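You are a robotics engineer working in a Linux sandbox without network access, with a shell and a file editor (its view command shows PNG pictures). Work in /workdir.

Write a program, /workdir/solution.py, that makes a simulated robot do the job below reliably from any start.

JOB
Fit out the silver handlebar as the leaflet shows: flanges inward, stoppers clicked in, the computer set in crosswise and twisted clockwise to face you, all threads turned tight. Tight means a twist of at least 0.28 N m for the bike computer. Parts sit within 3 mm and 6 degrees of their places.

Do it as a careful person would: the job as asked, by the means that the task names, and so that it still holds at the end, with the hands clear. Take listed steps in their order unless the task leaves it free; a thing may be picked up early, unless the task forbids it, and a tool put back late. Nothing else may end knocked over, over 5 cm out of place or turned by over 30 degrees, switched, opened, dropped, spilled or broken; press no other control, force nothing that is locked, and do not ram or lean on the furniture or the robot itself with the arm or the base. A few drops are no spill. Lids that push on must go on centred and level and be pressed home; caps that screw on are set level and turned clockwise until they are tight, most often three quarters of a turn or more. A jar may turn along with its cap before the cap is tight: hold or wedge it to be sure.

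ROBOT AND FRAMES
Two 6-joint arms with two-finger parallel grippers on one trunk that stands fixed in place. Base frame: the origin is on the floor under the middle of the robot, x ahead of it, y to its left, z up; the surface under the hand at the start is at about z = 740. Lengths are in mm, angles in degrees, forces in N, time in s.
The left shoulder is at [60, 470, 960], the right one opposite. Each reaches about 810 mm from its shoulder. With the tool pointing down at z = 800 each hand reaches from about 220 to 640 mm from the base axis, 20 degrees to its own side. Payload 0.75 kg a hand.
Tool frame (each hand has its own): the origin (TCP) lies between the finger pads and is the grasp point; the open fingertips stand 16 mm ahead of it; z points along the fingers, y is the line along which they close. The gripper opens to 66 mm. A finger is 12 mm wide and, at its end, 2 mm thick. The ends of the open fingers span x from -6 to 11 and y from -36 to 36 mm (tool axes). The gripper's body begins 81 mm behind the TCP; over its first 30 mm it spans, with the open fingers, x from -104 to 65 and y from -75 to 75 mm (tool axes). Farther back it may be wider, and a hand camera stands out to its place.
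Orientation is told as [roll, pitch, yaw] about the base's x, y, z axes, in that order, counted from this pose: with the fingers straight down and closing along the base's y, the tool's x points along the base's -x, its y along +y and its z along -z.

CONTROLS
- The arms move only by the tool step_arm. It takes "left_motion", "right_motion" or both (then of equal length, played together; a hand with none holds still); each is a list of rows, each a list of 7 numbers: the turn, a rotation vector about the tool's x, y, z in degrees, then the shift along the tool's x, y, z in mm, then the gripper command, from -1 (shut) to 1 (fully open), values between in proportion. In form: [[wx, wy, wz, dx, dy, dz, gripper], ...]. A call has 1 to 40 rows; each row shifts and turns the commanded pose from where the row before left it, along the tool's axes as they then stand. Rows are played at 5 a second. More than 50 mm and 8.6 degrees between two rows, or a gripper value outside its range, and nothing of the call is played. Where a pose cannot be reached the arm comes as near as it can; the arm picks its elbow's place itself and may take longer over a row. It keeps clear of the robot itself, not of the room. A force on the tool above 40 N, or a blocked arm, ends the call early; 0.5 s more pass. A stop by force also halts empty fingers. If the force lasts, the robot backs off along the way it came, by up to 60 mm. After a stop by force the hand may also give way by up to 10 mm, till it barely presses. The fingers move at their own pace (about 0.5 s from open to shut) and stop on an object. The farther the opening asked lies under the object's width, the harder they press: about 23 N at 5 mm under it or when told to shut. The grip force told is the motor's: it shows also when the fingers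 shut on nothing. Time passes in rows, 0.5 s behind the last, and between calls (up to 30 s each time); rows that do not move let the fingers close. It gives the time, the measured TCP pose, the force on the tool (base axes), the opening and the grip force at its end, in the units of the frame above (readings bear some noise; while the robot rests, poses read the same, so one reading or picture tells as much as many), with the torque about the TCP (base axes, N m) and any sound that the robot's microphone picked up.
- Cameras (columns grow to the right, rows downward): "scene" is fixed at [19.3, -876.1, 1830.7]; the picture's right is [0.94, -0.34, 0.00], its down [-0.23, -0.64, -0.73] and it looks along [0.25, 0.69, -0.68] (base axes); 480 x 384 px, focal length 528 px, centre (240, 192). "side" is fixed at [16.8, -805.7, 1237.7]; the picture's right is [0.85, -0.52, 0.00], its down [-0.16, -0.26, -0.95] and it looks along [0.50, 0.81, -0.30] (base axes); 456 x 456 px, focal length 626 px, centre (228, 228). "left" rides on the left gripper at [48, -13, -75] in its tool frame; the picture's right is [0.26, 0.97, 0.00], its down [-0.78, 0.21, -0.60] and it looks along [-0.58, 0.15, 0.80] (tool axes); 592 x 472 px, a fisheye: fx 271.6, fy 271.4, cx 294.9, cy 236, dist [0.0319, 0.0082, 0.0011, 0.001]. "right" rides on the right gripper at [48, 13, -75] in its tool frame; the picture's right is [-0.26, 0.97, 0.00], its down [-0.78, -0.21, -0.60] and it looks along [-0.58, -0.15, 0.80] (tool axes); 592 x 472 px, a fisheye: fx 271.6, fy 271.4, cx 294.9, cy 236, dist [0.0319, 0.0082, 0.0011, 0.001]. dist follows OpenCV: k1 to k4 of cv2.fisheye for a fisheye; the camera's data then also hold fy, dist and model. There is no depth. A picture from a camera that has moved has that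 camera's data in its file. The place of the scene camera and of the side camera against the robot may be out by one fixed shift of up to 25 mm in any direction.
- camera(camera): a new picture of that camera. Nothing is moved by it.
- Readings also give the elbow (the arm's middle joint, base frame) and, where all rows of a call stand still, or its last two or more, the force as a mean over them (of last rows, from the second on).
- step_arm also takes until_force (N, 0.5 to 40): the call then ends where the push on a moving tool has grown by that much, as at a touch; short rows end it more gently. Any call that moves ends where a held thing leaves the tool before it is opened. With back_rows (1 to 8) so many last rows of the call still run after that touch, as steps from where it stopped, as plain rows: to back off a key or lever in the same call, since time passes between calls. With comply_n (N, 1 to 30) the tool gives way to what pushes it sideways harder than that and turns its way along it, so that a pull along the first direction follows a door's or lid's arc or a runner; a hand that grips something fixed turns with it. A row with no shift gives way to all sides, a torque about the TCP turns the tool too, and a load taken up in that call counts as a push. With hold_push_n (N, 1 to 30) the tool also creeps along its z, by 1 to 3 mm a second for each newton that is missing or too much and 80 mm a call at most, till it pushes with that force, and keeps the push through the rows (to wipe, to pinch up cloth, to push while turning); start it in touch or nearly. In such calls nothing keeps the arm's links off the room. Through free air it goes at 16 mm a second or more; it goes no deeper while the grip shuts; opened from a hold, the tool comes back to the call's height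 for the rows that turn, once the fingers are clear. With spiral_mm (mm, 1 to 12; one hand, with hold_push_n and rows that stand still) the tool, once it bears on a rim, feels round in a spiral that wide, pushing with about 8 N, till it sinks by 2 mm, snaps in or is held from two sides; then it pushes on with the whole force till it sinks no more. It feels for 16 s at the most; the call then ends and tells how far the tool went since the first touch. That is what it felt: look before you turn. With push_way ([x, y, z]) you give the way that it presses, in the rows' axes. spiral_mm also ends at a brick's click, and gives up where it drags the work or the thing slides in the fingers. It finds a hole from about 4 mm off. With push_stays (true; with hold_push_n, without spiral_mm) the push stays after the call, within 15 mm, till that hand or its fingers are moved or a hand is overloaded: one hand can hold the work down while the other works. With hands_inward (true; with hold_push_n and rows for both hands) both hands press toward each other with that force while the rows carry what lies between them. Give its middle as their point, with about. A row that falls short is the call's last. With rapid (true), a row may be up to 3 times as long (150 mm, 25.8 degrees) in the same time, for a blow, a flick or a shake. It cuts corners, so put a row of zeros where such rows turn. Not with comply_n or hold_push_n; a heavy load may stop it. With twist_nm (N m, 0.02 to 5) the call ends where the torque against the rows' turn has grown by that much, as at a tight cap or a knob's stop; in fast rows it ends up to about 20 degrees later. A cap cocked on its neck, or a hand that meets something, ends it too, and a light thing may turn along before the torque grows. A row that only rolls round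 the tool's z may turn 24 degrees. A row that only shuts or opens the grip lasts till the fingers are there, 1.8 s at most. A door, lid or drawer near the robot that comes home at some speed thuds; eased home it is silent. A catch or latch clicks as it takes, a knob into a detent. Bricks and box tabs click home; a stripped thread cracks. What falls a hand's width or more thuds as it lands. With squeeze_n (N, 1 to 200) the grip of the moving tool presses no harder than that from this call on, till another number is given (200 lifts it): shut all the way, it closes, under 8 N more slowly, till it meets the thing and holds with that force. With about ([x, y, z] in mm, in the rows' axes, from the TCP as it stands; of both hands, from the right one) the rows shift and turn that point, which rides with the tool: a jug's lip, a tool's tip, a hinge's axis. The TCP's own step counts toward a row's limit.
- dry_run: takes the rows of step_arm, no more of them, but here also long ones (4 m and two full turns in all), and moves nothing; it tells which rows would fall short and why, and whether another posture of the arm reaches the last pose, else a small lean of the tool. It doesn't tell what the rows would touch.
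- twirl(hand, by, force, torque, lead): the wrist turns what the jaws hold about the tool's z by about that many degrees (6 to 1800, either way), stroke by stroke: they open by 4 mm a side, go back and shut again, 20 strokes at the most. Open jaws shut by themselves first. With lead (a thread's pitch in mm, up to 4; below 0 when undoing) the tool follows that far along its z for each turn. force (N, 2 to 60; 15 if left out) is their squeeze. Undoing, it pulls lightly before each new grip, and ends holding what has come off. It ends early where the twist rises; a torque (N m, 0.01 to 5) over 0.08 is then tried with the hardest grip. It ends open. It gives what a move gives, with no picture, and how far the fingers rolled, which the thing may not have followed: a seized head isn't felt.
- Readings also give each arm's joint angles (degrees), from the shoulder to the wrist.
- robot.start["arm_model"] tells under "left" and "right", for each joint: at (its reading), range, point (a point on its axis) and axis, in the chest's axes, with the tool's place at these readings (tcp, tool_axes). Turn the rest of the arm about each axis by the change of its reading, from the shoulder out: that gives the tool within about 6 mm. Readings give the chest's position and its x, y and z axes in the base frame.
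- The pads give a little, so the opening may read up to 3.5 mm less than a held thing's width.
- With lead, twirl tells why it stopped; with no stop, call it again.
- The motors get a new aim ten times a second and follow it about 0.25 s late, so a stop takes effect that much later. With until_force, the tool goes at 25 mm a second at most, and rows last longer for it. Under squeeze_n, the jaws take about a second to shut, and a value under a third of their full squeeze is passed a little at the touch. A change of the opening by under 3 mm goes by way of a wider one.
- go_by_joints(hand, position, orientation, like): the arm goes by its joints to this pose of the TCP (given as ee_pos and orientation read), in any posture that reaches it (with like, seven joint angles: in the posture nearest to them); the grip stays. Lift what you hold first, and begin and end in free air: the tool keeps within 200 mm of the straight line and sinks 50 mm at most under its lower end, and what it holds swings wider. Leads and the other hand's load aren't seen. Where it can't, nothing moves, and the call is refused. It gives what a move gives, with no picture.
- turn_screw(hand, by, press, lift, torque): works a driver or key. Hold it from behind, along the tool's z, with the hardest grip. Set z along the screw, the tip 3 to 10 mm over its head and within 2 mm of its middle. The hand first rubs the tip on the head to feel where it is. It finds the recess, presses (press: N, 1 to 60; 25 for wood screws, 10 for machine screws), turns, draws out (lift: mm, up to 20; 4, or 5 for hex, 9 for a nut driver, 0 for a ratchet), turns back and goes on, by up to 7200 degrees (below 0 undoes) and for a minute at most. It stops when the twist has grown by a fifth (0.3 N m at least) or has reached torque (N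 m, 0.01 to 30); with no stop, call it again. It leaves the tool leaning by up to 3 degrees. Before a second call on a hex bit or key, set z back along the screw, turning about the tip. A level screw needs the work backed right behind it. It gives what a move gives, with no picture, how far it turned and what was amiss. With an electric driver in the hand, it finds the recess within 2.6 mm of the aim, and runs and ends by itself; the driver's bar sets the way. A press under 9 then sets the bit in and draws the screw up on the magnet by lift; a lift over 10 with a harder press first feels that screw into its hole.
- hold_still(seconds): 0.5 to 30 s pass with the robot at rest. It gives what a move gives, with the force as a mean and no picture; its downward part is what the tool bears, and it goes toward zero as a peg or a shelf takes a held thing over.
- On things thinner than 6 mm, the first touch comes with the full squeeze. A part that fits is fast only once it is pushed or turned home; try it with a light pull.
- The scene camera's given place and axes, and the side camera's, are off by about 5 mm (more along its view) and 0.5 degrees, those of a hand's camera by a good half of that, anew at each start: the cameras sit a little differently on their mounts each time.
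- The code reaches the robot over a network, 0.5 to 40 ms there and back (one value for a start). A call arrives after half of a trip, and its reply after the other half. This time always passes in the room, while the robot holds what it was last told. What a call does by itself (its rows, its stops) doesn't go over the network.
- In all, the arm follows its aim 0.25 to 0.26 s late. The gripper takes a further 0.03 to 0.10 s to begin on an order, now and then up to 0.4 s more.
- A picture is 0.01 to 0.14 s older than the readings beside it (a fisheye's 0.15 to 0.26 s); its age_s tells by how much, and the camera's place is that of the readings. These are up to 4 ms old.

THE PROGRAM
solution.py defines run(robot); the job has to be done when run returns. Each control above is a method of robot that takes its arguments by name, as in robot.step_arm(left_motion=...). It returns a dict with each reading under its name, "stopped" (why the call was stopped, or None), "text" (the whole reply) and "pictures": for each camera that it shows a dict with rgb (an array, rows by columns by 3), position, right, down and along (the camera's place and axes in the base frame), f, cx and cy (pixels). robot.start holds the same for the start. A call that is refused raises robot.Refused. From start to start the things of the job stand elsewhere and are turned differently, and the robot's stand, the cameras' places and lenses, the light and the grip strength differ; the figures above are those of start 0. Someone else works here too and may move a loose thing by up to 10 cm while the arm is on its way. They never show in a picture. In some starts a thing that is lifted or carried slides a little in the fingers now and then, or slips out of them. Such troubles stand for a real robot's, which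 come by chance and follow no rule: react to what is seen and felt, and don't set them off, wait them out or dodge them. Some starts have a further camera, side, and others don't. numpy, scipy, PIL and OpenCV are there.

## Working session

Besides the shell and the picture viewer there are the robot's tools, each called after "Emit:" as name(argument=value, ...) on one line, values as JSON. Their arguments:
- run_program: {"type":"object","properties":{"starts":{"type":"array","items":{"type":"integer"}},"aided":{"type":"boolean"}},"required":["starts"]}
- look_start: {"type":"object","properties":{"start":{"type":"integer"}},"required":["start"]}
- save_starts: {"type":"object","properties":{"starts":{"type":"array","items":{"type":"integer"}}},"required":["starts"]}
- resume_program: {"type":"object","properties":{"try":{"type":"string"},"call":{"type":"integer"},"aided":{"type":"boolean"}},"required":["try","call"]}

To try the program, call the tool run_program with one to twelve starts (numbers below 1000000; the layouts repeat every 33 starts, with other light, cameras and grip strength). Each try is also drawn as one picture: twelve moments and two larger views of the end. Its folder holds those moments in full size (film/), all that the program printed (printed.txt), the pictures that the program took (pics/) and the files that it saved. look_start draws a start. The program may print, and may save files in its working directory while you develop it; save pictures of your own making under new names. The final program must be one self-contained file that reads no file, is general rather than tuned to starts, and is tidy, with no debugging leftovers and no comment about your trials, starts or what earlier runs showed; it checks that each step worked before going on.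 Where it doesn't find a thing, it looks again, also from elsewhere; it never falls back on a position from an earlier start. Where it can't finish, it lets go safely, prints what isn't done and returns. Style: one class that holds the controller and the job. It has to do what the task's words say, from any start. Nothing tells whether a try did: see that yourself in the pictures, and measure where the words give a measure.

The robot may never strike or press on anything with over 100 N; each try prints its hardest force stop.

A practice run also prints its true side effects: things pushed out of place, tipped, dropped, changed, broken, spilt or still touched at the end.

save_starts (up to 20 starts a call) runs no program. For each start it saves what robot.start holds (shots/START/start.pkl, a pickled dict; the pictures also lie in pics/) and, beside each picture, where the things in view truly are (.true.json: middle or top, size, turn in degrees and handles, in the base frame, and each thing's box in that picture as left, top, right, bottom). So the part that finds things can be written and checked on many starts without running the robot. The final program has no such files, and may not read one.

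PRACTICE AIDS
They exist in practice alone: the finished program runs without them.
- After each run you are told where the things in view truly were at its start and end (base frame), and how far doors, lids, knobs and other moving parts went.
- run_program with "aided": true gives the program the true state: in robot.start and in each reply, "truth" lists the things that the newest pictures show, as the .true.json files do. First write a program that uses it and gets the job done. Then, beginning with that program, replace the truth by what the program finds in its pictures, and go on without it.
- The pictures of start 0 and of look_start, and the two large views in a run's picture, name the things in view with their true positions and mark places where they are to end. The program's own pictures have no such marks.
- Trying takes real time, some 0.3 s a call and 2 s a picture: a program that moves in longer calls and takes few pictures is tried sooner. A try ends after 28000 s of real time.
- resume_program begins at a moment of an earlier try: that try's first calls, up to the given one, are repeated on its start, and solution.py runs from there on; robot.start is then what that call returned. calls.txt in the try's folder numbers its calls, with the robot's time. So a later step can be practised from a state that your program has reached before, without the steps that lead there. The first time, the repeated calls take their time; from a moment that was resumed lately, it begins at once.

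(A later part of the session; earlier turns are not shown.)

```bash
cd /workdir && cat src/55_bar.py src/70_job.py src/90_run.py src/dev_base.py src/full.py
```

```text
    # ------------------------------------------------------------------ fitting out the bar

    def on_bar(self, hand, s):
        return self.ends[hand] @ frame(p=s * EZ)

    def station(self, hand, T):
        """How far in from the bar's end T lies."""
        return (inverse(self.ends[hand]) @ T)[2, 3]

    def sight_end(self, hand):
        """Measures the bar's end closely, with the camera of the hand that will work on it."""
        self.opening[hand], views = OPEN, []
        for roll in (-15, 30, 5):
            self.travel(hand, self.approach(holding(self.ends[hand], 5, SIDE[hand] * roll, 15), [40])[0])
            views.append(self.look(hand))
        T, share = self.fit(BAR_END, self.ends[hand], views, (4, 4, 4, 0.5, 0.7, 0.1), self.ends[hand])
        self.note(BAR_END, self.ends[hand][:3, 3], T, share)
        if share > 0.4:
            self.ends[hand] = axis_frame(T[:3, 3], T[:3, 2], EZ)

    def seen_on_bar(self, hand, solid, near, views, play=0.7):
        """The pose and share of a part's outline where it is on the bar, about that station and cocked by about play degrees."""
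        shape = dict(solid, shaft=11.1, tubes=solid["tubes"][:2])
        best = max((self.fit(shape, self.on_bar(hand, near + off), views, (1.5, 1.5, 5, play, play, 0.1), self.ends[hand], (4, 2.5, 1.5, 1, 0.7))
                    for off in (0, -5, -10, -18, 5)), key=lambda fit: fit[1])
        self.note(shape, self.on_bar(hand, near)[:3, 3], *best)
        return best

    def locate_on_bar(self, hand, part):
        """Measures where on the bar a part sits, from here and else from other sides; gives its station."""
        views = []
        for roll in (None, 20, -20):
            if roll:
                self.opening[hand] = OPEN
                self.travel(hand, self.approach(holding(part["pose"], -25, roll, 15), [55])[0])
            views = views[-1:] + [self.look(hand)]
            T, share = self.seen_on_bar(hand, part["solid"], self.station(hand, part["pose"]), views)
            if share > (0.4 if roll else 0.55):
                part["pose"] = axis_frame(T[:3, 3], self.ends[hand][:3, 2], EZ)
                return self.station(hand, T)
        self.parts = [other for other in self.parts if other is not part]
        raise RuntimeError(f"the {part['solid']['name']} is not on the bar")

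    def carried(self, hand):
        """The held part's pose."""
        return self.tool(hand) @ self.held[hand]["in_hand"]

    def offered(self, hand, lined_up, tilt, place):
        """The tool pose that holds the part nose down by that tilt, with its front at that place from the bar's end."""
        part, end = self.held[hand], self.ends[hand]
        front = frame(p=-part["solid"]["tubes"][-1][1] * EZ)
        return end @ frame(about(0, tilt * DEG), place) @ front @ inverse(end) @ lined_up @ inverse(part["in_hand"])

    def line_up(self, hand, seat, tilt, place):
        """Brings the held part before the bar's end; gives its pose were it level and at that end."""
        part = self.held[hand]
        for _ in range(4):
            cost, T = self.threading(hand, part["in_hand"], np.linspace(-part["solid"]["tubes"][-1][1] - 25, seat, 3))
            if cost == np.inf:
                break
            lined_up = T @ part["in_hand"]
            self.travel(hand, self.offered(hand, lined_up, tilt, place - 17 * EZ))
            seen = self.check_hold(hand, self.look(hand))
            T = self.offered(hand, lined_up, tilt, place - EZ)
            if seen and self.leeway(hand, self.joints(hand, T)) > 0 and np.abs(difference(T, self.tool(hand))[3:]).max() < 8 * DEG:
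                self.slide(hand, T, 4)
                self.settle(hand, T, 0.7)
                self.tell(hand, "pre", T)
                return lined_up
        raise RuntimeError(f"the {part['solid']['name']} cannot be lined up with the bar")

    def started(self, hand):
        """Whether the held part is on the bar: a stopper by how far it has gone in, a ring by its looks."""
        part, end = self.held[hand], self.ends[hand]
        solid, T, share = part["solid"], self.carried(hand), 1.0
        if solid is not STOPPER:
            T, share = self.seen_on_bar(hand, solid, self.station(hand, T), [self.look(hand)], 4)
        tip = apply(inverse(end) @ T, solid["tubes"][-1][1] * EZ)
        print("   tip", tip, (inverse(end) @ T)[:2, 2] / DEG, "%.2f" % share, self.heard)
        if share < 0.6 or tip[2] < 4 or np.hypot(*tip[:2]) > 4 or T[:3, 2] @ end[:3, 2] < np.cos(9 * DEG):
            return False
        part["in_hand"] = inverse(self.tool(hand)) @ T
        return True

    def thread(self, hand, seat):
        """Starts the held part on the bar: a ring is hooked over the bar's upper edge and levelled, a stopper circles into the bore."""
        part, end = self.held[hand], self.ends[hand]
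        solid, front = part["solid"], part["solid"]["tubes"][-1][1]
        for aside, up in ((0, 0.3), (0, -1), (0, 1.6), (1.2, 0.3), (-1.2, 0.3)):
            stages = np.array(PLUGGING if solid is STOPPER else HOOKING) + (0, aside, up, 0, 0, 0)
            lined_up, path = self.line_up(hand, seat, stages[0, 0], stages[0, 1:4]), []
            for tilt, *place, push, down in np.linspace(stages[:-1], stages[1:], 5, axis=1)[:, 1:].reshape(-1, 6):
                path.append(self.loaded(hand, self.offered(hand, lined_up, tilt, place), push * end[:3, 2] - down * EZ, end[:3, 3]))
            self.follow({hand: path}, free=False)
            if self.started(hand) or "snap" in self.heard:
                return
            self.relax(hand)
            self.slide(hand, shifted(self.tool(hand), -(self.station(hand, self.carried(hand)) + front + 20) * end[:3, 2]), 5, free=False)
        raise RuntimeError(f"the {solid['name']} does not go on the bar")

    def push_along(self, hand, goal, forces):
        """Slides the held part in along the bar to that station, presses it home with these forces in turn, and lets it go."""
        part, axis = self.held[hand], self.ends[hand][:3, 2]
        front, up = part["solid"]["tubes"][-1][1], self.carried(hand)[:3, 1]

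        def lined_up():
            P = self.carried(hand)
            guided = np.clip(self.station(hand, P) + front, 0, 2 * front)
            bearing = front - guided / 2
            if guided < 35:
                P = axis_frame(apply(P, bearing * EZ) - bearing * axis, axis, up)
            return self.station(hand, P), P[:3, 3], P @ inverse(part["in_hand"])

        s, at, T = lined_up()
        for _ in range(16):
            before, stroke = s, min(goal - s, 16 if s < 0 else 30)
            if stroke < 2.5 or "snap" in self.heard:
                break
            self.slide(hand, shifted(T, stroke * axis), 5, free=False)
            self.tell(hand, "stroke %.1f" % (s + stroke - goal), shifted(T, stroke * axis))
            s, at, T = lined_up()
            if s - before < 0.4 * stroke and goal - s > 5:
                wiggle = [frame(about(2, angle * DEG), at) @ frame(p=-at) @ T for angle in (0, 0, 1.2, 2.5, 0, -2.5, -1.2, 0)]
                self.follow({hand: [self.loaded(hand, T, 7 * min(k, 1) * axis, at) for k, T in enumerate(wiggle)]}, free=False)
                self.tell(hand, "unjam", T)
                s, at, T = lined_up()
            if s - before < 1:
                break
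        for force in forces:
            if "snap" in self.heard[-1:]:
                break
            self.press(hand, T, force * axis, at)
            s, at, T = lined_up()
            self.tell(hand, "press %d %.1f %s" % (force, s - goal, self.heard), T)
            part["pressed"] = True
        self.relax(hand)
        part["pose"], self.held[hand] = self.on_bar(hand, self.station(hand, self.carried(hand))), None
        self.fingers(hand, RELEASE)
        self.slide(hand, self.approach(self.tool(hand), [40])[0])

    def regrip(self, hand, part):
        """Takes a part that is on the bar anew, with no finger ahead of it."""
        pitch, depth = (45, 7) if part["solid"] is STOPPER else (12, 3)
        in_hand = inverse(holding(np.eye(4), 25 if part["solid"] is GRIP else flush(pitch, depth) - 0.7, 0, pitch, depth))
        s = self.station(hand, part["pose"])
        cost, T = self.threading(hand, in_hand, np.array([s, part["seat"][1]]))
        if cost == np.inf:
            raise RuntimeError(f"the {part['solid']['name']} cannot be reached on the bar")
        T = shifted(T, (part["pose"] - self.ends[hand])[:3, 3])
        self.opening[hand] = RELEASE
        self.travel(hand, self.approach(T, [35])[0])
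        self.slide(hand, T, 6)
        self.settle(hand, T, 0.8, 2)
        self.fingers(hand, 0)
        part["in_hand"], self.held[hand] = in_hand, part

    def fit_part(self, hand, solid, seat):
        """Puts a part of this kind on its seat, or finishes seating the one that is there."""
        forces = (8, 12, 16) if solid is STOPPER else (7,)
        part = next((part for part in self.parts if part.get("seat") == (hand, seat)), None)
        self.make_way(hand)
        if seat == SEATS[0][2] and part is None:
            self.sight_end(hand)
        if part is None:
            lying = sorted((part for part in self.parts if part["solid"] is solid and "seat" not in part), key=lambda part: -SIDE[hand] * part["pose"][1, 3])
            if not lying:
                raise RuntimeError(f"no {solid['name']} was found")
            stations = np.linspace(-solid["tubes"][-1][1] - 25, seat, 3)
            uses = {hand: self.grasps(solid, lambda in_hand: self.threading(hand, in_hand, stations)[0])}
            part = min(lying[:2 if seat == SEATS[0][2] else 1], key=lambda part: self.plan_pick(part, uses)["cost"])
            self.pick(part, self.stage(part, uses))
            self.heard = []
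            self.thread(hand, seat)
            part["seat"] = hand, seat
            self.push_along(hand, *((seat - 4, ()) if solid is COLLAR else (seat, forces)))
        for _ in range(4):
            gap = seat - self.locate_on_bar(hand, part)
            print("  gap %.1f" % gap, self.notes[-1][3])
            if "snap" in self.heard[-1:] if solid is STOPPER else gap < 2.5 and "pressed" in part:
                return
            self.regrip(hand, part)
            self.push_along(hand, seat, forces)
        raise RuntimeError(f"the {solid['name']} does not go home")

    # ------------------------------------------------------------------ the job

    def free_hands(self):
        """Lets go of what the hands hold, on the bar or the mount where it is, else on the table, and parks them."""
        for hand in HANDS:
            part = self.held[hand]
            if part is not None and "seat" not in part:
                self.lay_aside(hand)
            elif part is not None:
                self.relax(hand)
                part["pose"], self.held[hand] = self.carried(hand), None
                self.fingers(hand, part["solid"]["across"] + 14)
                self.slide(hand, self.approach(self.tool(hand), [40])[0])
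        for hand in HANDS:
            self.park(hand)

    def persist(self, step, *arguments):
        """Carries out a step; after a mishap it looks over the table again and tries anew."""
        for attempt in range(ATTEMPTS):
            try:
                if attempt:
                    self.free_hands()
                    self.take_stock(self.survey(SHIFTS[attempt % len(SHIFTS)]))
                return step(*arguments)
            except (RuntimeError, self.robot.Refused) as trouble:
                print(f"Trouble: {trouble}.")
        raise RuntimeError("a step failed again and again")

    def run(self):
        steps = [(f"the {hand} {name}", self.fit_part, hand, solid, seat) for hand in HANDS for name, solid, seat in SEATS]
        steps.append(("the computer", self.fit_computer))
        try:
            self.get_bearings()
            while steps:
                self.persist(*steps[0][1:])
                print(f"Fitted {steps.pop(0)[0]}.")
                self.mark("step%d" % (9 - len(steps)))
        except (RuntimeError, self.robot.Refused) as trouble:
            print(f"Giving up: {trouble}. Not done: {', '.join(step[0] for step in steps)}.")
        try:
            self.free_hands()
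        except (RuntimeError, self.robot.Refused) as trouble:
            print(f"The hands are not parked: {trouble}.")


def run(robot):
    HandlebarJob(robot).run()


import pickle, time, os
np.set_printoptions(precision=2,suppress=True,linewidth=200)
class Counted:
    def __init__(s,robot,n=0): s.r=robot; s.n=n; s.start=robot.start; s.Refused=getattr(robot,'Refused',Exception)
    def __getattr__(s,name):
        f=getattr(s.r,name)
        def g(**k):
            s.n+=1; r=f(**k)
            if 'truth' in r: s.truth=r['truth']
            return r
        return g
class Dev(HandlebarJob):
    def __init__(s,robot):
        s.hist=[]; s.views=[]; s.t0=time.time()
        super().__init__(Counted(robot)); s.start={k:v for k,v in robot.start.items()}
    def take(s,reply):
        super().take(reply)
        s.hist.append(({k:v for k,v in reply.items() if k not in('pictures','truth')},{h:s.aim[h].copy() for h in HANDS},{h:s.q[h].copy() for h in HANDS}))
        if reply['stopped']: print('  STOPPED',s.robot.n,reply['stopped'][:150])
    def look(s,hand,rested=False):
        v=super().look(hand,rested); v['n']=len(s.views); v['time']=s.reply['time_s']; v['call']=s.robot.n; v['truth']=s.robot.__dict__.get('truth'); s.views.append(v); return v
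    def dump(s,name='log.pkl'):
        keep=('hand','rgb','q','width','lens','fix','n','time','call','truth')
        for v in s.views:
            for k in list(v):
                if k not in keep: del v[k]
        d={k:v for k,v in s.__dict__.items() if k!='robot'}; d['calls']=s.robot.n
        pickle.dump(d,open(name,'wb'))
    def mark(s,name):
        V=s.views; s.views=[]; s.dump(name+'.pkl'); s.views=V; print('MARK',name,'call',s.robot.n,'t',s.reply['time_s'])
    @classmethod
    def resume(c,robot,path):
        s=c.__new__(c); s.__dict__.update(pickle.load(open('/workdir/runs/'+path+'.pkl','rb'))); s.robot=Counted(robot,s.calls)
        if 'sag' in s.__dict__:
            del s.sag; s.anchored={}
            for h in HANDS: s.anchor(h)
        return s
    def note(s,solid,middle,T,share): s.__dict__.setdefault('notes',[]).append((solid['name'],middle,T,share))
    def tell(s,h,tag,T=None):
        print(' ',tag,'#%d'%s.robot.n,s.tool(h)[:3,3] if T is None else difference(s.tool(h),T)*np.repeat([1,1/DEG],3),'F',s.reply[h+'_force'],'w',s.reply[h+'_width'])
    def say(s,h,tag='',ref=None):
        r=s.reply; T=s.tool(h); t=r['text']; snd=[l for l in t.split('\n') if 'sound' in l or 'heard' in l]
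        print(tag,'#%d'%s.robot.n,T[:3,3] if ref is None else difference(inverse(ref[0])@T,inverse(ref[0])@ref[1])*np.repeat([1,1/DEG],3),'F',np.array(r[h+'_force']) if ref is None else np.array(r[h+'_force'])@ref[0][:3,:3],'w',r[h+'_width'],*snd)
def relink(j):
    for p in j.parts: p['solid']={s['name']:s for s in (COLLAR,GRIP,STOPPER,COMPUTER)}[p['solid']['name']]
    return j
def tr(j,name):
    t=[t for t in j.views[-1]['truth'] or [] if t['name']==name]; return (t[0]['centre'],t[0]['yaw'],t[0]['tilt']) if t else None
import builtins
def print(*a,**k):
    with open('dbg.txt','a') as f: builtins.print(*a,file=f,**k)
    if a and str(a[0]).startswith(('Trouble','Giving','The hands','!')): builtins.print(*a)
def run(robot):
    j=Dev(robot)
    try: j.run()
    finally: j.dump()
```

```bash
cd /workdir && cat src/60_computer.py; cat util.py; cat t19.py; cat ed.py
```

```text
    # ------------------------------------------------------------------ fitting the computer

    def in_socket(self, yaw, height=0.0):
        """The computer's pose in or over the mount; at yaw 90 it lies crosswise, at 0 it faces the rider."""
        return self.socket @ frame(about(2, np.asarray(yaw) * DEG), np.multiply.outer(SET_IN + np.asarray(height), EZ))

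    def bearing(self, hand):
        """The direction from this hand's shoulder to the mount."""
        x, y, _ = self.stand[:3, 3] - self.shoulder[hand]
        return np.arctan2(y, x) / DEG

    def poised(self, tilt, height):
        """The computer's pose crosswise over the mount, tipped toward the robot about the ring's near rim."""
        rim = np.array([0, 17, -SET_IN])
        return self.in_socket(CROSSWISE, height) @ frame(about(0, -np.asarray(tilt) * DEG), rim) @ frame(p=-rim)

    def setting(self, hand, in_hand):
        """What it costs to set the computer in when it is held like that, and how far the arm has to tip it to reach."""
        tilts = np.arange(0, 37, 2.0)
        q = self.joints(hand, self.poised(tilts[:, None], np.array([1, 25])) @ inverse(in_hand))
        cost = (tilts / 11) ** 2 + self.strain(hand, q).max(1)
        some = cost < np.inf
        if some.any():
            cost[some] += self.crowding(*(gap.min(1) for gap in self.gaps(hand, q[some], 58, self.fixtures)))
        return cost.min(), tilts[cost.argmin()]

    def view_mount(self, hand, swing=0.0):
        """A picture of the mount from above and behind."""
        self.make_way(hand)
        R = about(2, (self.bearing(hand) + swing) * DEG)
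        for back in range(35, 200, 10):
            T = downward(self.socket[:3, 3] + R @ (-back, 0, 62), self.bearing(hand) + swing, 25)
            if self.leeway(hand, self.joints(hand, T)) > 8:
                break
        self.travel(hand, T)
        return self.look(hand)

    def sight_socket(self, views):
        T, share = self.fit(MOUNT, self.socket, views, (3, 3, 2, 0.5, 0.5, 0.1))
        self.note(MOUNT, self.socket[:3, 3], T, share)
        if share > 0.5:
            self.socket = frame(self.socket[:3, :3], T[:3, 3])

    def read_computer(self, hand, part):
        """Looks at the computer on the mount; gives its yaw and how far it is from sitting in the socket."""
        yaw, views = part["yaw"], []
        for swing in (0, 20, -20):
            views.append(self.view_mount(hand, swing))
            best = (None, 0.0)
            for off in sorted(range(-180, 180, 12), key=abs):
                best = max(best, self.fit(COMPUTER, self.in_socket(yaw + off), views, (3, 3, 1, 3, 3, 10)), key=lambda fit: fit[1])
                if best[1] > 0.8:
                    break
            self.note(COMPUTER, self.in_socket(yaw)[:3, 3], *best)
            if best[1] > 0.55:
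                local = inverse(self.in_socket(yaw)) @ best[0]
                part["pose"], part["yaw"] = best[0], yaw + np.arctan2(local[1, 0], local[0, 0]) / DEG
                print("  read %.1f" % part["yaw"], local[:3, 3], local[:2, 2] / DEG, best[1], tr(self, "bike computer"))
                return part["yaw"], np.linalg.norm(local[:3, 3])
        self.parts = [other for other in self.parts if other is not part]
        raise RuntimeError("the computer is not on the mount")

    def set_in(self, hand, views):
        """Holds the computer crosswise just over the mount and lets it settle into it."""
        part = self.held[hand]
        for _ in range(3):
            cost, tilt = self.setting(hand, part["in_hand"])
            if cost == np.inf:
                break
            self.travel(hand, self.poised(tilt, 25) @ inverse(part["in_hand"]))
            views = views + [self.look(hand)]
            self.check_hold(hand, views[-1])
            self.sight_socket(views)
            for height in (8, 2, 2, 2):
                goal = self.poised(tilt, height + max(3 - tilt / 4, 0))
                T = goal @ inverse(part["in_hand"])
                if self.leeway(hand, self.joints(hand, T)) < -2:
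                    break
                self.slide(hand, T, 4)
                self.settle(hand, T, 0.6 if height < 5 else 1.5)
                self.tell(hand, "over %d" % tilt, T)
                miss = self.check_hold(hand, self.look(hand)) and np.abs(difference(self.carried(hand), goal) * np.repeat([1, 1 / DEG], 3))
                if height < 5 and np.all(miss is not False and miss < (1.3, 1.3, 2, 4, 4, 1.5)):
                    part["seat"], part["yaw"], part["pose"] = "mount", CROSSWISE, self.in_socket(CROSSWISE)
                    return self.let_go(hand)
            self.slide(hand, shifted(self.tool(hand), 20 * EZ), 5)
        raise RuntimeError("the computer cannot be brought over the mount")

    def let_go(self, hand):
        """Releases the computer on the mount and draws the hand away."""
        self.held[hand] = None
        self.fingers(hand, OPEN)
        self.slide(hand, shifted(self.tool(hand), 28 * unit(EZ - self.tool(hand)[:3, 2])))

    def sweep(self, hand, grasp, yaws):
        """The cost of each step of turning the computer through these yaws in this grasp."""
        q = self.joints(hand, self.in_socket(yaws) @ grasp)
        cost = self.strain(hand, q)
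        some = cost < np.inf
        if some.any():
            cost[some] += self.crowding(*self.gaps(hand, q[some], 56, self.fixtures)) / 4
        return cost

    def plan_twist(self):
        """The hand and the grasp that turn the computer to its stop best, and the highest yaw at which they can take it."""
        yaws, plans = np.arange(-6, 97, 4.0), []
        for hand in HANDS:
            for lean in (30, 38, 42, 46):
                for along in (-12, -20, -26):
                    for roll in (0, -7, 7, -13, 13, -16, 16):
                        grasp = clasping(0, lean, along, roll, 7 - abs(roll) / 4)
                        cost = np.maximum.accumulate(self.sweep(hand, grasp, yaws))
                        highest = yaws[cost <= max(cost[4] + 1, 3)].max()
                        plans.append((cost[4] + (roll / 10) ** 2 + (along / 30) ** 2 - highest / 60, hand, grasp, highest))
        cost, *plan = min(plans, key=lambda plan: plan[0])
        if cost == np.inf:
            raise RuntimeError("no hand can twist the computer")
        return plan

    def twist(self, hand, part, grasp):
        """Takes the computer in the mount and turns it clockwise against its stop; tells whether it is tight."""
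        self.make_way(hand)
        self.opening[hand] = OPEN
        T = self.in_socket(part["yaw"]) @ grasp
        self.travel(hand, shifted(T, 32 * unit(EZ - T[:3, 2])))
        self.slide(hand, T, 5)
        self.settle(hand, T, 1.0, 3)
        self.tell(hand, "pinch", T)
        self.fingers(hand, 0)
        part["in_hand"], self.held[hand] = inverse(grasp), part
        yaws = np.arange(part["yaw"], -13, -1.5)
        path = self.joints(hand, self.in_socket(yaws, -4) @ grasp)
        path = path[np.minimum.accumulate(self.leeway(hand, path)) > -3]
        quick, torque = max(np.count_nonzero(yaws > 6), 1), 0.0
        for rows in [path[:quick:2], *path[quick:, None]]:
            self.follow({hand: rows}, free=False)
            local = inverse(self.socket) @ self.carried(hand)
            part["yaw"], torque = np.arctan2(local[1, 0], local[0, 0]) / DEG, self.reply[hand + "_wrist_torque"][2]
            print("tw %.1f:%.2f" % (part["yaw"], torque), end=" ")
            if torque > 0.7:
                break
        self.let_go(hand)
        return torque > 0.55

    @staticmethod
    def pushing(poses, sense, end, heading, lean, off=0.0):
        """Tool poses whose shut fingertips lie that far off the long side that turns the computer this way, near this end."""
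        across = np.abs(poses[..., :3, 1] @ about(2, heading * DEG)[:, 1])
        out = -sense * end * (23 + off + 2 * across)
        point = poses[..., :3, 3] + 24 * end * poses[..., :3, 0] + out[..., None] * poses[..., :3, 1] - 7.5 * EZ
        return frame(downward((0, 0, 0), heading, lean)[:3, :3], point) @ frame(p=(2, 0, -15))

    def plan_nudge(self, part, pose, by):
        """The best push of a fingertip that turns the computer from this pose by that angle, or as far as one push goes."""
        sense, blocks = np.sign(by), self.obstacles(part)
        turns = np.linspace(0, by, int(abs(by) / 3) + 2)[:26]
        poses = pose @ frame(about(2, turns * DEG))
        plans = [{"cost": np.inf}]
        for hand in HANDS:
            x, y, _ = pose[:3, 3] - self.shoulder[hand]
            for end in (-1, 1):
                for heading in np.arctan2(y, x) / DEG + np.arange(-45, 46, 15):
                    slant = np.arccos(sense * end * poses[:, :3, 1] @ about(2, heading * DEG)[:, 0]) / DEG
                    for lean in (20, 28, 36, 44) if slant[0] < 65 else ():
                        q = self.joints(hand, self.pushing(poses, sense, end, heading, lean, np.array([[0], [8]])))
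                        cost = (self.strain(hand, q) + self.crowding(*self.gaps(hand, q, 0, blocks)) / 4).max(0)
                        cost = (np.maximum.accumulate(np.where(slant < 65, cost + (slant / 50) ** 2, np.inf)) + np.abs(turns - by) / 4)[1:]
                        plans.append({"cost": cost.min(), "hand": hand, "how": (sense, end, heading, lean), "by": turns[cost.argmin() + 1]})
        return min(plans, key=lambda plan: plan["cost"])

    def nudge(self, part, pose, plan):
        """Turns the computer with a fingertip as planned."""
        if plan["cost"] == np.inf:
            raise RuntimeError("no fingertip can reach the computer")
        hand, how, by = plan["hand"], plan["how"], plan["by"]
        self.make_way(hand)
        self.opening[hand] = 0
        T = self.pushing(pose, *how, 7)
        self.travel(hand, shifted(T, 25 * unit(EZ - T[:3, 2])))
        self.slide(hand, shifted(T, 6 * unit(EZ - T[:3, 2])), 5)
        self.settle(hand, T, 1.0, 4)
        push = down = before = 0.0
        for angle in np.r_[np.linspace(0, by, int(abs(by) / 9) + 2), [by] * 5]:
            poses = pose @ frame(about(2, np.linspace(before, angle, 4)[1:] * DEG))
            way = how[0] * how[1] * poses[-1, :3, 1]
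            tools = self.pushing(poses, *how)
            self.follow({hand: [self.loaded(hand, T, push * way - down * EZ, apply(T, 15 * EZ)) for T in tools]}, free=False)
            part["pose"], T, before = poses[-1], tools[-1], angle
            lag = (T - self.tool(hand))[:3, 3]
            push, down = np.clip(push + 0.8 * (lag @ way - 1.5), 0, 14), np.clip(down - 0.2 * lag[2], -2, 3)
            if angle == by and lag @ way < 2:
                break
        print("  force", push, down)
        self.tell(hand, "pushed %s %.0f" % (hand, by), T)
        T = shifted(self.tool(hand), (self.pushing(part["pose"], *how, 8) - T)[:3, 3])
        self.slide(hand, T, 4)
        self.slide(hand, shifted(T, 25 * unit(EZ - T[:3, 2])))
        self.opening[hand] = OPEN

    def swivel(self, part):
        """Turns the computer on the table if the fingers then get at it much better; tells whether it did."""
        uses = dict.fromkeys(HANDS, self.grasps(COMPUTER, lambda in_hand: 0))
        pose, best = part["pose"], (self.plan_pick(part, uses)["cost"] - 8, None)
        for by in (30, -30, 50, -50, 70, -70) if best[0] > 0 else ():
            plan = self.plan_nudge(part, pose, by)
            if plan["cost"] < best[0]:
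                part["pose"] = pose @ frame(about(2, plan["by"] * DEG))
                best = min(best, (plan["cost"] + self.plan_pick(part, uses)["cost"], plan), key=lambda entry: entry[0])
        part["pose"] = pose
        if best[1]:
            self.nudge(part, pose, best[1])
        return best[1] is not None

    def turn_to(self, part, highest):
        """Pushes the computer round clockwise in the mount until its yaw is at most this."""
        for _ in range(6):
            if part["yaw"] > highest + 1:
                plan = self.plan_nudge(part, self.in_socket(part["yaw"]), highest - 16 - part["yaw"])
                self.nudge(part, self.in_socket(part["yaw"]), plan)
                part["yaw"] += plan["by"]
                self.read_computer(plan["hand"], part)
        if part["yaw"] > highest + 1:
            raise RuntimeError("the computer does not turn in the mount")

    def fit_computer(self):
        """Sets the computer in crosswise and twists it tight."""
        part = next((part for part in self.parts if part["solid"] is COMPUTER), None)
        if part is None:
            raise RuntimeError("the computer was not found")
        if "seat" not in part:
            uses = {hand: self.grasps(COMPUTER, lambda in_hand: self.setting(hand, in_hand)[0]) for hand in HANDS}
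            plan = self.stage(part, uses)
            self.opening[plan["hand"]] = OPEN
            views = [self.view_mount(plan["hand"], swing) for swing in (-20, 20)]
            self.sight_socket(views)
            self.pick(part, plan)
            self.mark("held")
            self.set_in(plan["hand"], views)
            self.read_computer(plan["hand"], part)
            self.mark("set")
        hand, grasp, highest = self.plan_twist()
        self.turn_to(part, highest)
        tight = self.twist(hand, part, grasp)
        yaw, off = self.read_computer(hand, part)
        if not tight or abs(yaw) > 5:
            raise RuntimeError("the computer is not tight")
import os; os.environ.setdefault('OMP_NUM_THREADS','1'); os.environ.setdefault('OPENBLAS_NUM_THREADS','1')
from job import *
import re, glob, json, sys
class FakeRobot:
    def __init__(s,start): s.start=start
def load(run,fresh=True,name="log"):
    d=pickle.load(open(f'/workdir/runs/{run}/{name}.pkl','rb'))
    j=Dev(FakeRobot(d["start"]))
    if fresh: j.views=d['views']; j.hist=d['hist']
    else: j.__dict__.update(d)
    return j
def truth(n):
    th={}
    for f in glob.glob(f'/workdir/shots/{n%33}/pics/*.true.json'):
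        for t in json.load(open(f))['things']: th[(t['name'],tuple(t['centre']))]=t
    return list(th.values())
def show(ims,cols,name='a',sc=1):
    ims=[cv2.resize(i,None,fx=sc,fy=sc,interpolation=cv2.INTER_AREA if sc<1 else cv2.INTER_CUBIC) if sc!=1 else i for i in ims]
    H=max(i.shape[0] for i in ims); W=max(i.shape[1] for i in ims); rows=(len(ims)+cols-1)//cols
    M=np.zeros((rows*H,cols*W,3),np.uint8)
    for k,i in enumerate(ims): M[k//cols*H:k//cols*H+i.shape[0],k%cols*W:k%cols*W+i.shape[1]]=i if i.ndim==3 else i[...,None]
    cv2.imwrite(f'/workdir/view/{name}.png',M[:,:,::-1])
def loadcal(run):
    j=load(run); j.offset,j.mount,fx=pickle.load(open(f'/workdir/cal_{run}.pkl','rb'))
    for v,f in zip(j.views,fx): v['fix']=f
    return j
def bright(im,g=0.55): return (255*(im/255.)**g).astype(np.uint8)
def overlay(j,solid,T,v,size=None,sc=3,g=0.7,pad=15,im=None):
    L=inverse(j.camera(v))@T; P,N=outline(solid,inverse(L)[:3,3]); px=to_pixels(v['lens'],apply(L,P))
    lo=np.maximum(px.min(0)-pad,0).astype(int); hi=np.minimum(px.max(0)+pad,[591,471]).astype(int)
    if (hi-lo).min()<8: return None
    if size: sc=size/(hi-lo).max()
    im=cv2.resize((bright(v['rgb'],g) if im is None else im)[lo[1]:hi[1],lo[0]:hi[0]],None,fx=sc,fy=sc,interpolation=cv2.INTER_CUBIC)
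    for p in (px-lo+.5)*sc-.5: cv2.circle(im,(int(p[0]*8),int(p[1]*8)),8,(0,255,0),-1,cv2.LINE_AA,3)
    cv2.putText(im,str(v.get('n','')),(2,12),0,.45,(255,255,0),1)
    return im
def load5(run):
    import geo0
    V,X=geo0.load(run); j=loadcal('006_start13'); j.views=[]
    for n,p in enumerate(V):
        j.views.append({'hand':p['h'],'rgb':np.array(p['rgb']),'width':66.,'lens':j.lens['left'],'pose':frame(p['R'],p['C']),'n':n})
    j.camera=lambda v:v['pose']
    return j
def tposes(things):
    out=[]
    for t in things:
        c=np.array(t['centre'],float); y=t['yaw']*DEG
        if abs(c[1])>560: continue
        ax=np.array([-np.sin(y),np.cos(y),0])
        if t['name']=='lock collar': out.append(('collar',COLLAR,axis_frame(c,ax,EZ)))
        if t['name']=='flanged grip': out.append(('grip',GRIP,axis_frame(c,ax,EZ)))
        if t['name']=='bar end stopper': out.append(('stopper',STOPPER,axis_frame(c+[0,0,9],-EZ,EY)))
        if t['name']=='bike computer': out.append(('computer',COMPUTER,frame(about(2,y+np.pi/2),c+[0,0,10])))
    return out
def nearest(j,solid,T,n=4,views=None):
    sc=[]
    for v in views or j.views:
        e=j.edges(solid,T,v,1)
        if e: sc.append((len(e[0])*np.median(e[3]),v['n'],v))
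    return [s[2] for s in sorted(sc,key=lambda s:-s[0])[:n]]
def shapefit(make,p,groups,its=5,spread=(5,5,5,10,10,.1),prior=1.):
    # groups: list of [j,T,views]; joint Gauss-Newton over shape and poses
    p=np.array(p,float); p0=p.copy()
    for it in range(its):
        S=make(p); n=len(p); H=np.zeros((n+6*len(groups),)*2); g=np.zeros(len(H)); H[:n,:n]=np.eye(n)/prior**2; g[:n]=(p0-p)/prior**2; rs=[]
        for gi,G in enumerate(groups):
            j,T,V=G; T,sh=j.fit(S,T,V,spread,(2.5,1.5,1,.7,.7)); G[1]=T
            idx=np.r_[:n,n+6*gi:n+6*gi+6]; H[idx[n:],idx[n:]]+=(np.array(spread)*np.repeat([1,DEG],3))**-2.
            for v in V:
                e=j.edges(S,T,v,1)
                if not e: continue
                P,N,off,sc,con=e; eye=(inverse(T)@j.camera(v))[:3,3]; Js=[]
                for k in range(n):
                    P2,N2=outline(make(p+.1*np.eye(n)[k]),eye); d=np.linalg.norm(P[:,None]-P2[None],axis=2); b=d.argmin(1)
                    Js.append(((P2[b]-P)*N).sum(1)/.1*(d.min(1)<.3))
                J=np.c_[np.array(Js).T,N,np.cross(P,N)]; noise=.4/sc+.05; w=np.clip(con/.15,0,1)**2/(1+(off/1.5/noise)**2)**2/(4*noise**2)
                H[np.ix_(idx,idx)]+=J.T@(J*w[:,None]); g[idx]+=J.T@(w*off); rs+=list(np.abs(off*sc)[con>.1])
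        x=np.linalg.solve(H,g); p=p+x[:n]
        for gi,G in enumerate(groups): G[1]=G[1]@nudged(np.eye(4),x[n+6*gi:n+6*gi+6])
    print(p,'+-',np.sqrt(np.diag(np.linalg.inv(H)))[:n],'median px',np.median(rs))
    return p
def render(j,v,blocks,box=None,sc=2,g=.6):
    x0,y0,x1,y1=box or (0,0,592,472)
    px=np.stack(np.meshgrid(np.arange(x0,x1,1.),np.arange(y0,y1,1.)),-1); C=j.camera(v); R=(to_rays(v['lens'],px)@C[:3,:3].T).reshape(-1,3); t=np.full(len(R),10.); act=np.arange(len(R))
    for _ in range(40):
        d=np.concatenate([distances(blocks,C[:3,3]+R[a]*t[a,None]) for a in np.array_split(act,max(1,len(act)//20000))]); t[act]+=d; act=act[(d>.05)&(t[act]<900)]
        if not len(act): break
    t=np.minimum(t,900).reshape(px.shape[:2]).astype(np.float32)
    e=(np.abs(cv2.Laplacian(t,cv2.CV_32F))>3)&(t<=cv2.blur(t,(3,3)))
    im=cv2.resize(bright(v['rgb'],g)[y0:y1,x0:x1],None,fx=sc,fy=sc,interpolation=cv2.INTER_CUBIC)
    ys,xs=np.nonzero(e); im[ys*sc+sc//2,xs*sc+sc//2]=(0,255,0)
    cv2.putText(im,str(v.get('n','')),(2,12),0,.45,(255,255,0),1)
    return im
def world(n):
    j=load('006_start13'); M=pickle.load(open('/workdir/mounts.pkl','rb'))[n]; th=truth(n)
    j.stand=frame(p=[*M,881]); j.stand_blocks=stand_blocks(j.stand); j.ends={h:j.stand@bar_end(SIDE[h]) for h in HANDS}
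    lf=[t for t in th if t['name']=='handlebar leaflet']
    c,y=(np.array(lf[0]['centre'])-[20,0,0],lf[0]['yaw']+90) if lf else (np.array([M[0]+30,M[1],873]),0)
    j.fixtures=ROOM+j.stand_blocks+[block(frame(about(2,y*DEG)@about(1,-54*DEG),c)@frame(p=(0,0,-30)),(230,250,33))]
    rests=[t for t in th if 'grip rest' in t['name']]
    for nm,so,T in tposes(th):
        if abs(T[1,3]-M[1])>500: continue
        if so in (GRIP,COLLAR):
            r=min(rests,key=lambda r:abs(np.cross([np.cos(r['yaw']*DEG),np.sin(r['yaw']*DEG),0],T[:3,3]-r['centre'])[2])+.3*np.linalg.norm(T[:3,3]-r['centre']))
            T=axis_frame(T[:3,3],-np.array([np.cos(r['yaw']*DEG),np.sin(r['yaw']*DEG),0]),EZ)
            if so is GRIP: j.fixtures+=rest_blocks(T)
        if so is COMPUTER: T=shifted(T,[0,0,-2])
        if so is STOPPER and T[2,3]<761.5: T=frame(about(2,-51*DEG-np.pi/2)@about(1,112*DEG),T[:3,3]-[0,0,7])
        j.parts.append({'solid':so,'pose':T})
    return j
def topview(j,sc=.6,extra=()):
    xs,ys=np.arange(760,160,-2.),np.arange(560,-620,-2.)+j.stand[1,3]
    g=np.stack(np.meshgrid(xs,ys,indexing='ij'),-1); im=np.full(g.shape[:2]+(3,),255,np.uint8); B=np.array(j.obstacles()[1:])
    for z,c in ((746,(200,170,120)),(755,(230,120,40)),(772,(200,80,20)),(820,(120,120,255)),(845,(90,90,200)),(865,(60,60,60))):
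        im[distances(B,np.concatenate([g,np.full(g.shape[:2]+(1,),z)],-1))<0]=c
    for T in [p['pose'] for p in j.parts]+list(extra):
        p=np.array([ys[0]-T[1,3],xs[0]-T[0,3]])/2; d=-T[1::-1,0]*25
        cv2.arrowedLine(im,tuple(p.astype(int).tolist()),tuple((p+d).astype(int).tolist()),(0,160,0),1)
    return im
def scatter(x,y,xl=None,yl=None,W=400,H=300,title=''):
    x,y=np.array(x),np.array(y); xl=xl or (x.min(),x.max()); yl=yl or (y.min(),y.max()); im=np.full((H,W,3),255,np.uint8)
    f=lambda a,b:(int((a-xl[0])/(xl[1]-xl[0])*(W-1)),int((yl[1]-b)/(yl[1]-yl[0])*(H-1)))
    cv2.line(im,f(xl[0],0),f(xl[1],0),(180,180,180)); cv2.line(im,f(0,yl[0]),f(0,yl[1]),(180,180,180))
    for a,b in zip(x,y): cv2.circle(im,f(a,b),1,(0,0,200),-1)
    cv2.putText(im,'%s x %.1f..%.1f y %.1f..%.1f'%(title,*xl,*yl),(2,12),0,.4,(0,0,0),1); cv2.rectangle(im,(0,0),(W-1,H-1),(0,0,0))
    return im
from util import *
j=relink(load('033_start26',fresh=False))
print([(n[1].round(),round(float(n[3]),2)) for n in j.notes if n[0]=='stopper' and n[1][1]>300 and n[1][2]<800])
part=[p for p in j.parts if p['solid'] is COMPUTER][0]
print(j.plan_twist()[::2])
for y in (23.4,16.1,14.2,13.9): print(j.plan_nudge(part,j.in_socket(y),-2-y))
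yaws=np.arange(-6,40,4.)
for lean in (38,42,46,50):
  for roll in (0,-8,8,-16,16):
    print(lean,roll,j.sweep('left',clasping(0,lean,-26,roll,7-abs(roll)/4),yaws).round(0))
def sub(f,a,b):
    s=open('/workdir/src/'+f).read(); assert s.count(a)==1,(f,a,s.count(a)); open('/workdir/src/'+f,'w').write(s.replace(a,b))
def between(f,a,b,new):
    s=open('/workdir/src/'+f).read(); i=s.index(a); k=s.index(b,i+1) if b else len(s); open('/workdir/src/'+f,'w').write(s[:i]+new+s[k:])
```

```bash
cd /workdir && grep -v "^  stroke\|^  pre \|^  at " runs/034_start12/dbg.txt | cut -c1-170 | head -120
```

```text
   tip [ 0.4   0.09 11.31] [0.72 0.09] 1.00 []
  gap 5.0 0.950302
  press 7 -0.8 [] #89 [-0.01  0.01  0.04 -0.23 -0.06 -0.02] F [-1.8, -7.6, -3.0] w 28.2
  gap 1.2 0.9080065
Fitted the right inner collar.
MARK step1 call 94 t 131.7
   tip [ 0.33  1.07 12.58] [0.38 0.17] 0.90 []
  press 7 -1.6 [] #123 [ 0.  0.  0.  0. -0.  0.] F [-1.8, -6.1, -9.3] w 30.1
  gap 0.8 0.8834356
Fitted the right grip.
MARK step2 call 128 t 173.4
   tip [ 0.21 -0.35  8.73] [0.28 1.91] 0.53 []
   tip [ 0.03 -0.51  8.62] [0.12 1.  ] 0.53 []
   tip [ 0.42 -1.03  8.17] [0.34 2.41] 0.60 []
  gap 1.6 0.66687393
  press 7 -0.7 [] #188 [ 0.02 -0.   -0.    0.02  0.01  0.11] F [-0.5, -7.6, -2.3] w 29.2
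  gap 1.4 0.7909401
Fitted the right outer collar.
MARK step3 call 193 t 255.4
   tip [ 0.39 -0.05 11.52] [0.53 0.5 ] 1.00 []
  press 8 -1.8 ['snap'] #219 [-0.11  0.01 -0.1   0.21 -0.07 -0.25] F [0.1, -6.4, 1.5] w 28.3
  gap 0.3 0.76
Fitted the right stopper.
MARK step4 call 224 t 296.7
   tip [-0.41  0.55  9.03] [-0.68 -0.38] 1.00 []
  gap 4.9 0.9070387
  press 7 -1.2 [] #277 [ 0.   -0.01  0.03  0.16  0.2   0.04] F [0.6, 7.2, -5.2] w 28.4
  gap 1.6 0.9032258
Fitted the left inner collar.
MARK step5 call 282 t 366.2
   tip [-0.61  1.57 11.05] [-0.25  0.51] 0.94 []
  unjam #309 [-0.   -8.04  0.3  -0.52 -0.53 -0.45] F [-1.9, 5.1, -2.3] w 29.3
  unjam #311 [ 0.05 -7.42  0.51 -0.36 -0.5  -0.59] F [-3.0, 5.5, -2.2] w 29.3
  press 7 -0.8 [] #318 [ 0.  0.  0.  0.  0. -0.] F [-7.8, 10.2, -9.9] w 29.3
  gap 0.5 0.8888889
Fitted the left grip.
MARK step6 call 323 t 425.1
   tip [-0.19  0.39  8.54] [-0.06  0.82] 0.53 []
   tip [-0.49 -1.03  7.05] [-2.07  2.1 ] 0.69 []
  gap 2.2 0.69928664
  press 7 -1.7 [] #369 [-0.02  0.   -0.01 -0.09 -0.01  0.09] F [-2.5, 7.0, -8.0] w 28.6
  gap 1.9 0.7390982
Fitted the left outer collar.
MARK step7 call 374 t 491.1
   tip [-0.28  0.38  8.64] [0.18 0.16] 1.00 []
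  press 8 -1.7 ['snap'] #399 [ 0.04  0.01 -0.08 -0.18  0.16 -0.07] F [-6.8, 7.4, -2.2] w 27.9
  gap -0.0 0.72
Fitted the left stopper.
MARK step8 call 404 t 536.6
MARK held call 438 t 595.8
  over 28 #442 [-0.14 -0.25  0.42  0.09 -0.22  0.04] F [10.1, 5.5, -2.1] w 45.0
  over 28 #446 [-0.19  0.44 -0.19  0.2   0.   -0.23] F [-5.9, -2.8, 0.1] w 45.0
  read 90.5 [-0.79  0.3   0.17] [-0.33 -0.6 ] 1.0 ([668.0, -65.0, 888.0], 0.0, 0)
MARK set call 453 t 620.2
  force 1.547571283717395 -0.641171430601162
  pushed right -29 #466 [-0.22  1.65  0.98  0.15 -0.53  0.  ] F [0.6, 3.2, 1.6] w 0.1
  read 64.0 [-0.69 -0.1   0.1 ] [-0.19 -0.23] 0.999809 ([668.0, -65.0, 888.0], -27.0, 0)
  force 0.15525848194705338 0.006476272934924143
  pushed right -3 #477 [-1.98 -0.08 -7.58 -0.18  0.66  0.16] F [-8.1, -6.0, 0.4] w 0.0
  read 64.6 [-1.12 -0.1  -0.04] [-0.06 -0.27] 0.9976196 ([668.0, -65.0, 888.0], -26.0, 0)
  force 0.0 -0.41935133779152234
  pushed right -3 #490 [-1.53 -0.2  -6.39 -0.41  0.87  0.23] F [-8.5, -6.3, -0.2] w 0.1
  read 67.7 [-1.07  0.15 -0.04] [-0.03 -0.4 ] 0.99794865 ([668.0, -65.0, 888.0], -23.0, 0)
  force 0.0 0.10620397724849229
  pushed right -6 #501 [-1.29  0.43 -3.79 -0.03  0.29  0.09] F [-9.8, -6.4, 0.5] w 0.1
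  read 65.9 [-0.93 -0.12  0.13] [-0.04 -0.26] 0.9996989 ([668.0, -65.0, 888.0], -25.0, 0)
  force 0.0 0.06489122530251734
  pushed right -6 #514 [-1.44  0.17 -7.12 -0.5   0.47  0.16] F [-8.4, -6.1, 1.3] w 0.0
  read 64.4 [-0.87  0.1  -0.03] [-0.03 -0.26] 1.0 ([668.0, -65.0, 888.0], -26.0, 0)
  force 0.0 0.3986701416885808
  pushed right -3 #527 [-1.01 -1.84 -2.13 -0.22  0.18 -0.22] F [-9.6, -6.2, 0.8] w 0.1
  read 62.1 [-0.45 -0.31  0.13] [-0.16 -0.02] 1.0 ([668.0, -65.0, 888.0], -28.0, 0)
Trouble: the computer does not turn in the mount.
  force 0.20440685711644913 0.14845241942996384
  pushed right -3 #582 [-1.4   1.07 -0.87  0.18 -0.05  0.2 ] F [-8.7, -5.2, -0.3] w 0.0
  read 62.2 [-0.57 -0.19  0.04] [-0.09 -0.16] 0.9985209 ([668.0, -65.0, 888.0], -28.0, 0)
  force 0.40436643025640573 -0.009356467373140775
  pushed right -3 #592 [-1.65  0.7  -3.32 -0.38  0.42  0.15] F [-8.2, -5.1, 0.0] w 0.0
  read 61.9 [-0.68 -0.13  0.09] [-0.03 -0.11] 1.0 ([668.0, -65.0, 888.0], -29.0, 0)
  force 0.2493459283071772 0.6965237788517243
  pushed right -3 #605 [-1.75  0.61 -2.82 -0.1   0.26 -0.14] F [-7.3, -6.1, 0.2] w 0.0
  read 61.8 [-1.18 -0.09 -0.03] [-0.03 -0.16] 1.0 ([668.0, -65.0, 888.0], -29.0, 0)
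Trouble: no fingertip can reach the computer.
Trouble: no fingertip can reach the computer.
Trouble: no fingertip can reach the computer.
Trouble: no fingertip can reach the computer.
Giving up: a step failed again and again. Not done: the computer.
```

```bash
cd /workdir && grep -v "^  stroke\|^  pre \|^  at " runs/034_start0/dbg.txt | cut -c1-170 | head -90; nproc; free -g
```

```text
   tip [ 0.02  0.26 10.03] [1.18 0.94] 0.98 []
  gap 4.6 0.90070075
  press 7 0.6 [] #90 [-0.02 -0.   -0.03  0.17 -0.1  -0.09] F [3.8, -4.4, -3.6] w 27.8
  gap 0.9 0.86244583
Fitted the right inner collar.
MARK step1 call 95 t 124.0
   tip [ 0.53  1.24 11.12] [0.64 0.6 ] 0.88 []
  press 7 -0.8 [] #123 [0. 0. 0. 0. 0. 0.] F [3.9, -4.8, -2.9] w 29.5
  gap 1.1 0.9049788
Fitted the right grip.
MARK step2 call 128 t 166.5
   tip [ 0.   -0.01  6.64] [0.06 0.29] 0.89 []
  gap 3.8 0.8422836
  press 7 -1.8 [] #167 [-0.03  0.   -0.01  0.03 -0.1  -0.18] F [0.7, -5.6, -4.9] w 27.6
  gap 1.6 0.86455107
Fitted the right outer collar.
MARK step3 call 172 t 215.3
   tip [ 0.3  -0.33  5.82] [-0.02 -0.02] 1.00 []
  press 8 -1.7 [] #198 [ 0.03 -0.01 -0.04  0.06 -0.19  0.08] F [2.0, -6.4, -4.7] w 28.4
  press 12 -0.7 ['snap'] #199 [ 0.05 -0.01 -0.09  0.15 -0.34  0.14] F [1.4, -9.2, -5.9] w 28.4
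  gap -0.2 0.78
  press 8 0.0 ['snap', 'pop', 'snap'] #210 [ 0.08 -0.01  0.02 -0.08 -0.28  0.21] F [0.4, -5.8, -6.1] w 28.6
  gap -0.3 0.74
  press 8 1.1 ['snap', 'pop', 'snap', 'pop'] #221 [ 0.07 -0.01 -0.02  0.04 -0.01  0.15] F [-2.5, -6.7, -3.5] w 29.1
  press 12 1.4 ['snap', 'pop', 'snap', 'pop'] #222 [-0.    0.    0.03 -0.06  0.22 -0.03] F [-1.7, -11.4, -4.2] w 29.1
  press 16 1.8 ['snap', 'pop', 'snap', 'pop'] #223 [ 0.06 -0.    0.03 -0.06  0.08  0.13] F [-2.1, -14.7, -4.7] w 29.1
  gap -0.3 0.72
  press 8 1.0 ['snap', 'pop', 'snap', 'pop'] #232 [-0.01  0.   -0.01  0.03  0.07 -0.04] F [-1.8, -7.4, -4.3] w 28.8
  press 12 1.2 ['snap', 'pop', 'snap', 'pop'] #233 [ 0.05 -0.    0.03 -0.07 -0.07  0.12] F [-2.8, -11.8, -6.2] w 28.9
  press 16 1.6 ['snap', 'pop', 'snap', 'pop'] #234 [-0.04  0.01  0.04 -0.06  0.3  -0.12] F [-1.2, -15.5, -5.6] w 28.9
  gap -0.2 0.72
  press 8 0.3 ['snap', 'pop', 'snap', 'pop'] #244 [-0.01  0.   -0.01  0.04  0.14 -0.04] F [-1.8, -7.0, -2.7] w 28.4
  press 12 0.6 ['snap', 'pop', 'snap', 'pop'] #245 [ 0.04 -0.    0.03 -0.06  0.07  0.09] F [-2.9, -12.6, -5.1] w 28.2
  press 16 0.8 ['snap', 'pop', 'snap', 'pop'] #246 [ 0.06  0.    0.07 -0.17 -0.07  0.15] F [3.1, -16.0, -2.9] w 28.2
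Trouble: the stopper does not go home.
  gap 3.5 0.7333419
  press 8 -0.0 ['snap', 'pop', 'snap', 'pop', 'snap'] #302 [ 0.02 -0.01 -0.06  0.15  0.21  0.03] F [1.4, -5.6, -4.4] w 28.8
  gap -0.3 0.7291667
Fitted the right stopper.
MARK step4 call 307 t 382.6
   tip [-0.48  0.54 14.33] [ 0.5  -0.78] 0.99 []
  gap 4.9 0.67983603
  press 7 -1.9 [] #358 [ 0.04  0.01  0.    0.01 -0.01 -0.22] F [1.4, 6.5, -3.9] w 28.5
  gap 2.7 0.8020822
  press 7 0.9 [] #369 [-0.02  0.   -0.02 -0.07 -0.2   0.07] F [4.0, 4.9, -6.4] w 28.6
  gap 1.1 0.83620465
Fitted the left inner collar.
MARK step5 call 374 t 468.3
   tip [-0.43  3.25 12.9 ] [-1.12  3.47] 0.90 []
  unjam #401 [  0.79 -16.68   0.5   -0.35  -0.38  -1.64] F [-3.8, 2.7, -3.8] w 30.1
  press 7 0.2 [] #406 [ 0.  0.  0. -0.  0. -0.] F [-0.1, 7.3, -8.0] w 30.3
  gap -0.6 0.8928323
Fitted the left grip.
MARK step6 call 411 t 520.5
   tip [-0.49 -0.55  6.82] [0.13 4.01] 0.72 []
  gap 2.5 0.6975715
  press 7 -0.5 [] #443 [ 0.03  0.   -0.   -0.03  0.1  -0.19] F [-1.2, 5.8, -5.6] w 28.7
  gap 1.6 0.6810691
Fitted the left outer collar.
MARK step7 call 448 t 563.9
   tip [-0.61  0.82 12.42] [-0.42  0.28] 1.00 []
  press 8 -1.3 ['snap'] #474 [-0.02  0.01 -0.13 -0.27 -0.15  0.03] F [-2.0, 8.7, 1.1] w 28.6
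  gap -0.1 0.71428573
Fitted the left stopper.
MARK step8 call 479 t 604.7
MARK held call 515 t 670.1
  over 20 #522 [ 1.03 -0.66  0.15 -0.3  -0.    0.25] F [11.7, -5.2, -1.7] w 45.0
  over 20 #531 [-0.28 -0.13 -0.15  0.13  0.26 -0.04] F [-8.9, 2.9, -0.9] w 45.0
  read 89.8 [-1.17 -0.06  0.05] [-0.02 -0.3 ] 1.0 ([668.0, 85.0, 888.0], -1.0, 0)
MARK set call 538 t 701.4
  force 1.650533812902996 0.7650239317111074
  pushed left -74 #552 [ 5.    3.35  2.37 -0.   -0.54  0.39] F [7.9, -2.4, -0.2] w 0.0
  read 25.8 [-1.1   0.01 -0.27] [ 0.02 -0.4 ] 0.9985622 ([668.0, 85.0, 887.0], -65.0, 0)
  force 14.0 0.4207886168317828
  pushed left -28 #573 [ 3.53  3.16  0.41  0.17 -0.87  0.01] F [11.7, 8.0, -5.2] w 0.2
  read 15.1 [-1.22 -0.44 -0.37] [ 0.21 -0.4 ] 1.0 ([668.0, 85.0, 887.0], -75.0, 0)
  force 4.6235187062758465 0.2743550075576422
  pushed left -17 #590 [ 3.63  1.82  7.33 -0.6  -0.72  0.27] F [2.6, 1.6, 0.2] w 0.1
  read 10.1 [-1.37  0.01 -0.33] [ 0.15 -0.31] 1.0 ([668.0, 85.0, 887.0], -80.0, 0)
  pinch #600 [-0.29 -0.51 -0.64 -0.2   0.36  0.21] F [-7.4, 6.4, 0.3] w 65.9
tw 7.6:0.35 tw 5.9:0.41 tw 4.5:0.39 tw 2.6:0.40 tw 1.3:0.38 tw -0.2:0.55 tw -1.3:0.76   read -0.2 [-1.41  0.07 -0.51] [ 0.12 -0.14] 1.0 ([668.0, 85.0, 887.0], -91.0, 0)
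Fitted the computer.
MARK step9 call 613 t 791.7
2
               total        used        free      shared  buff/cache   available
Mem:               3           0           3           0           0           3
Swap:              0           0           0
```

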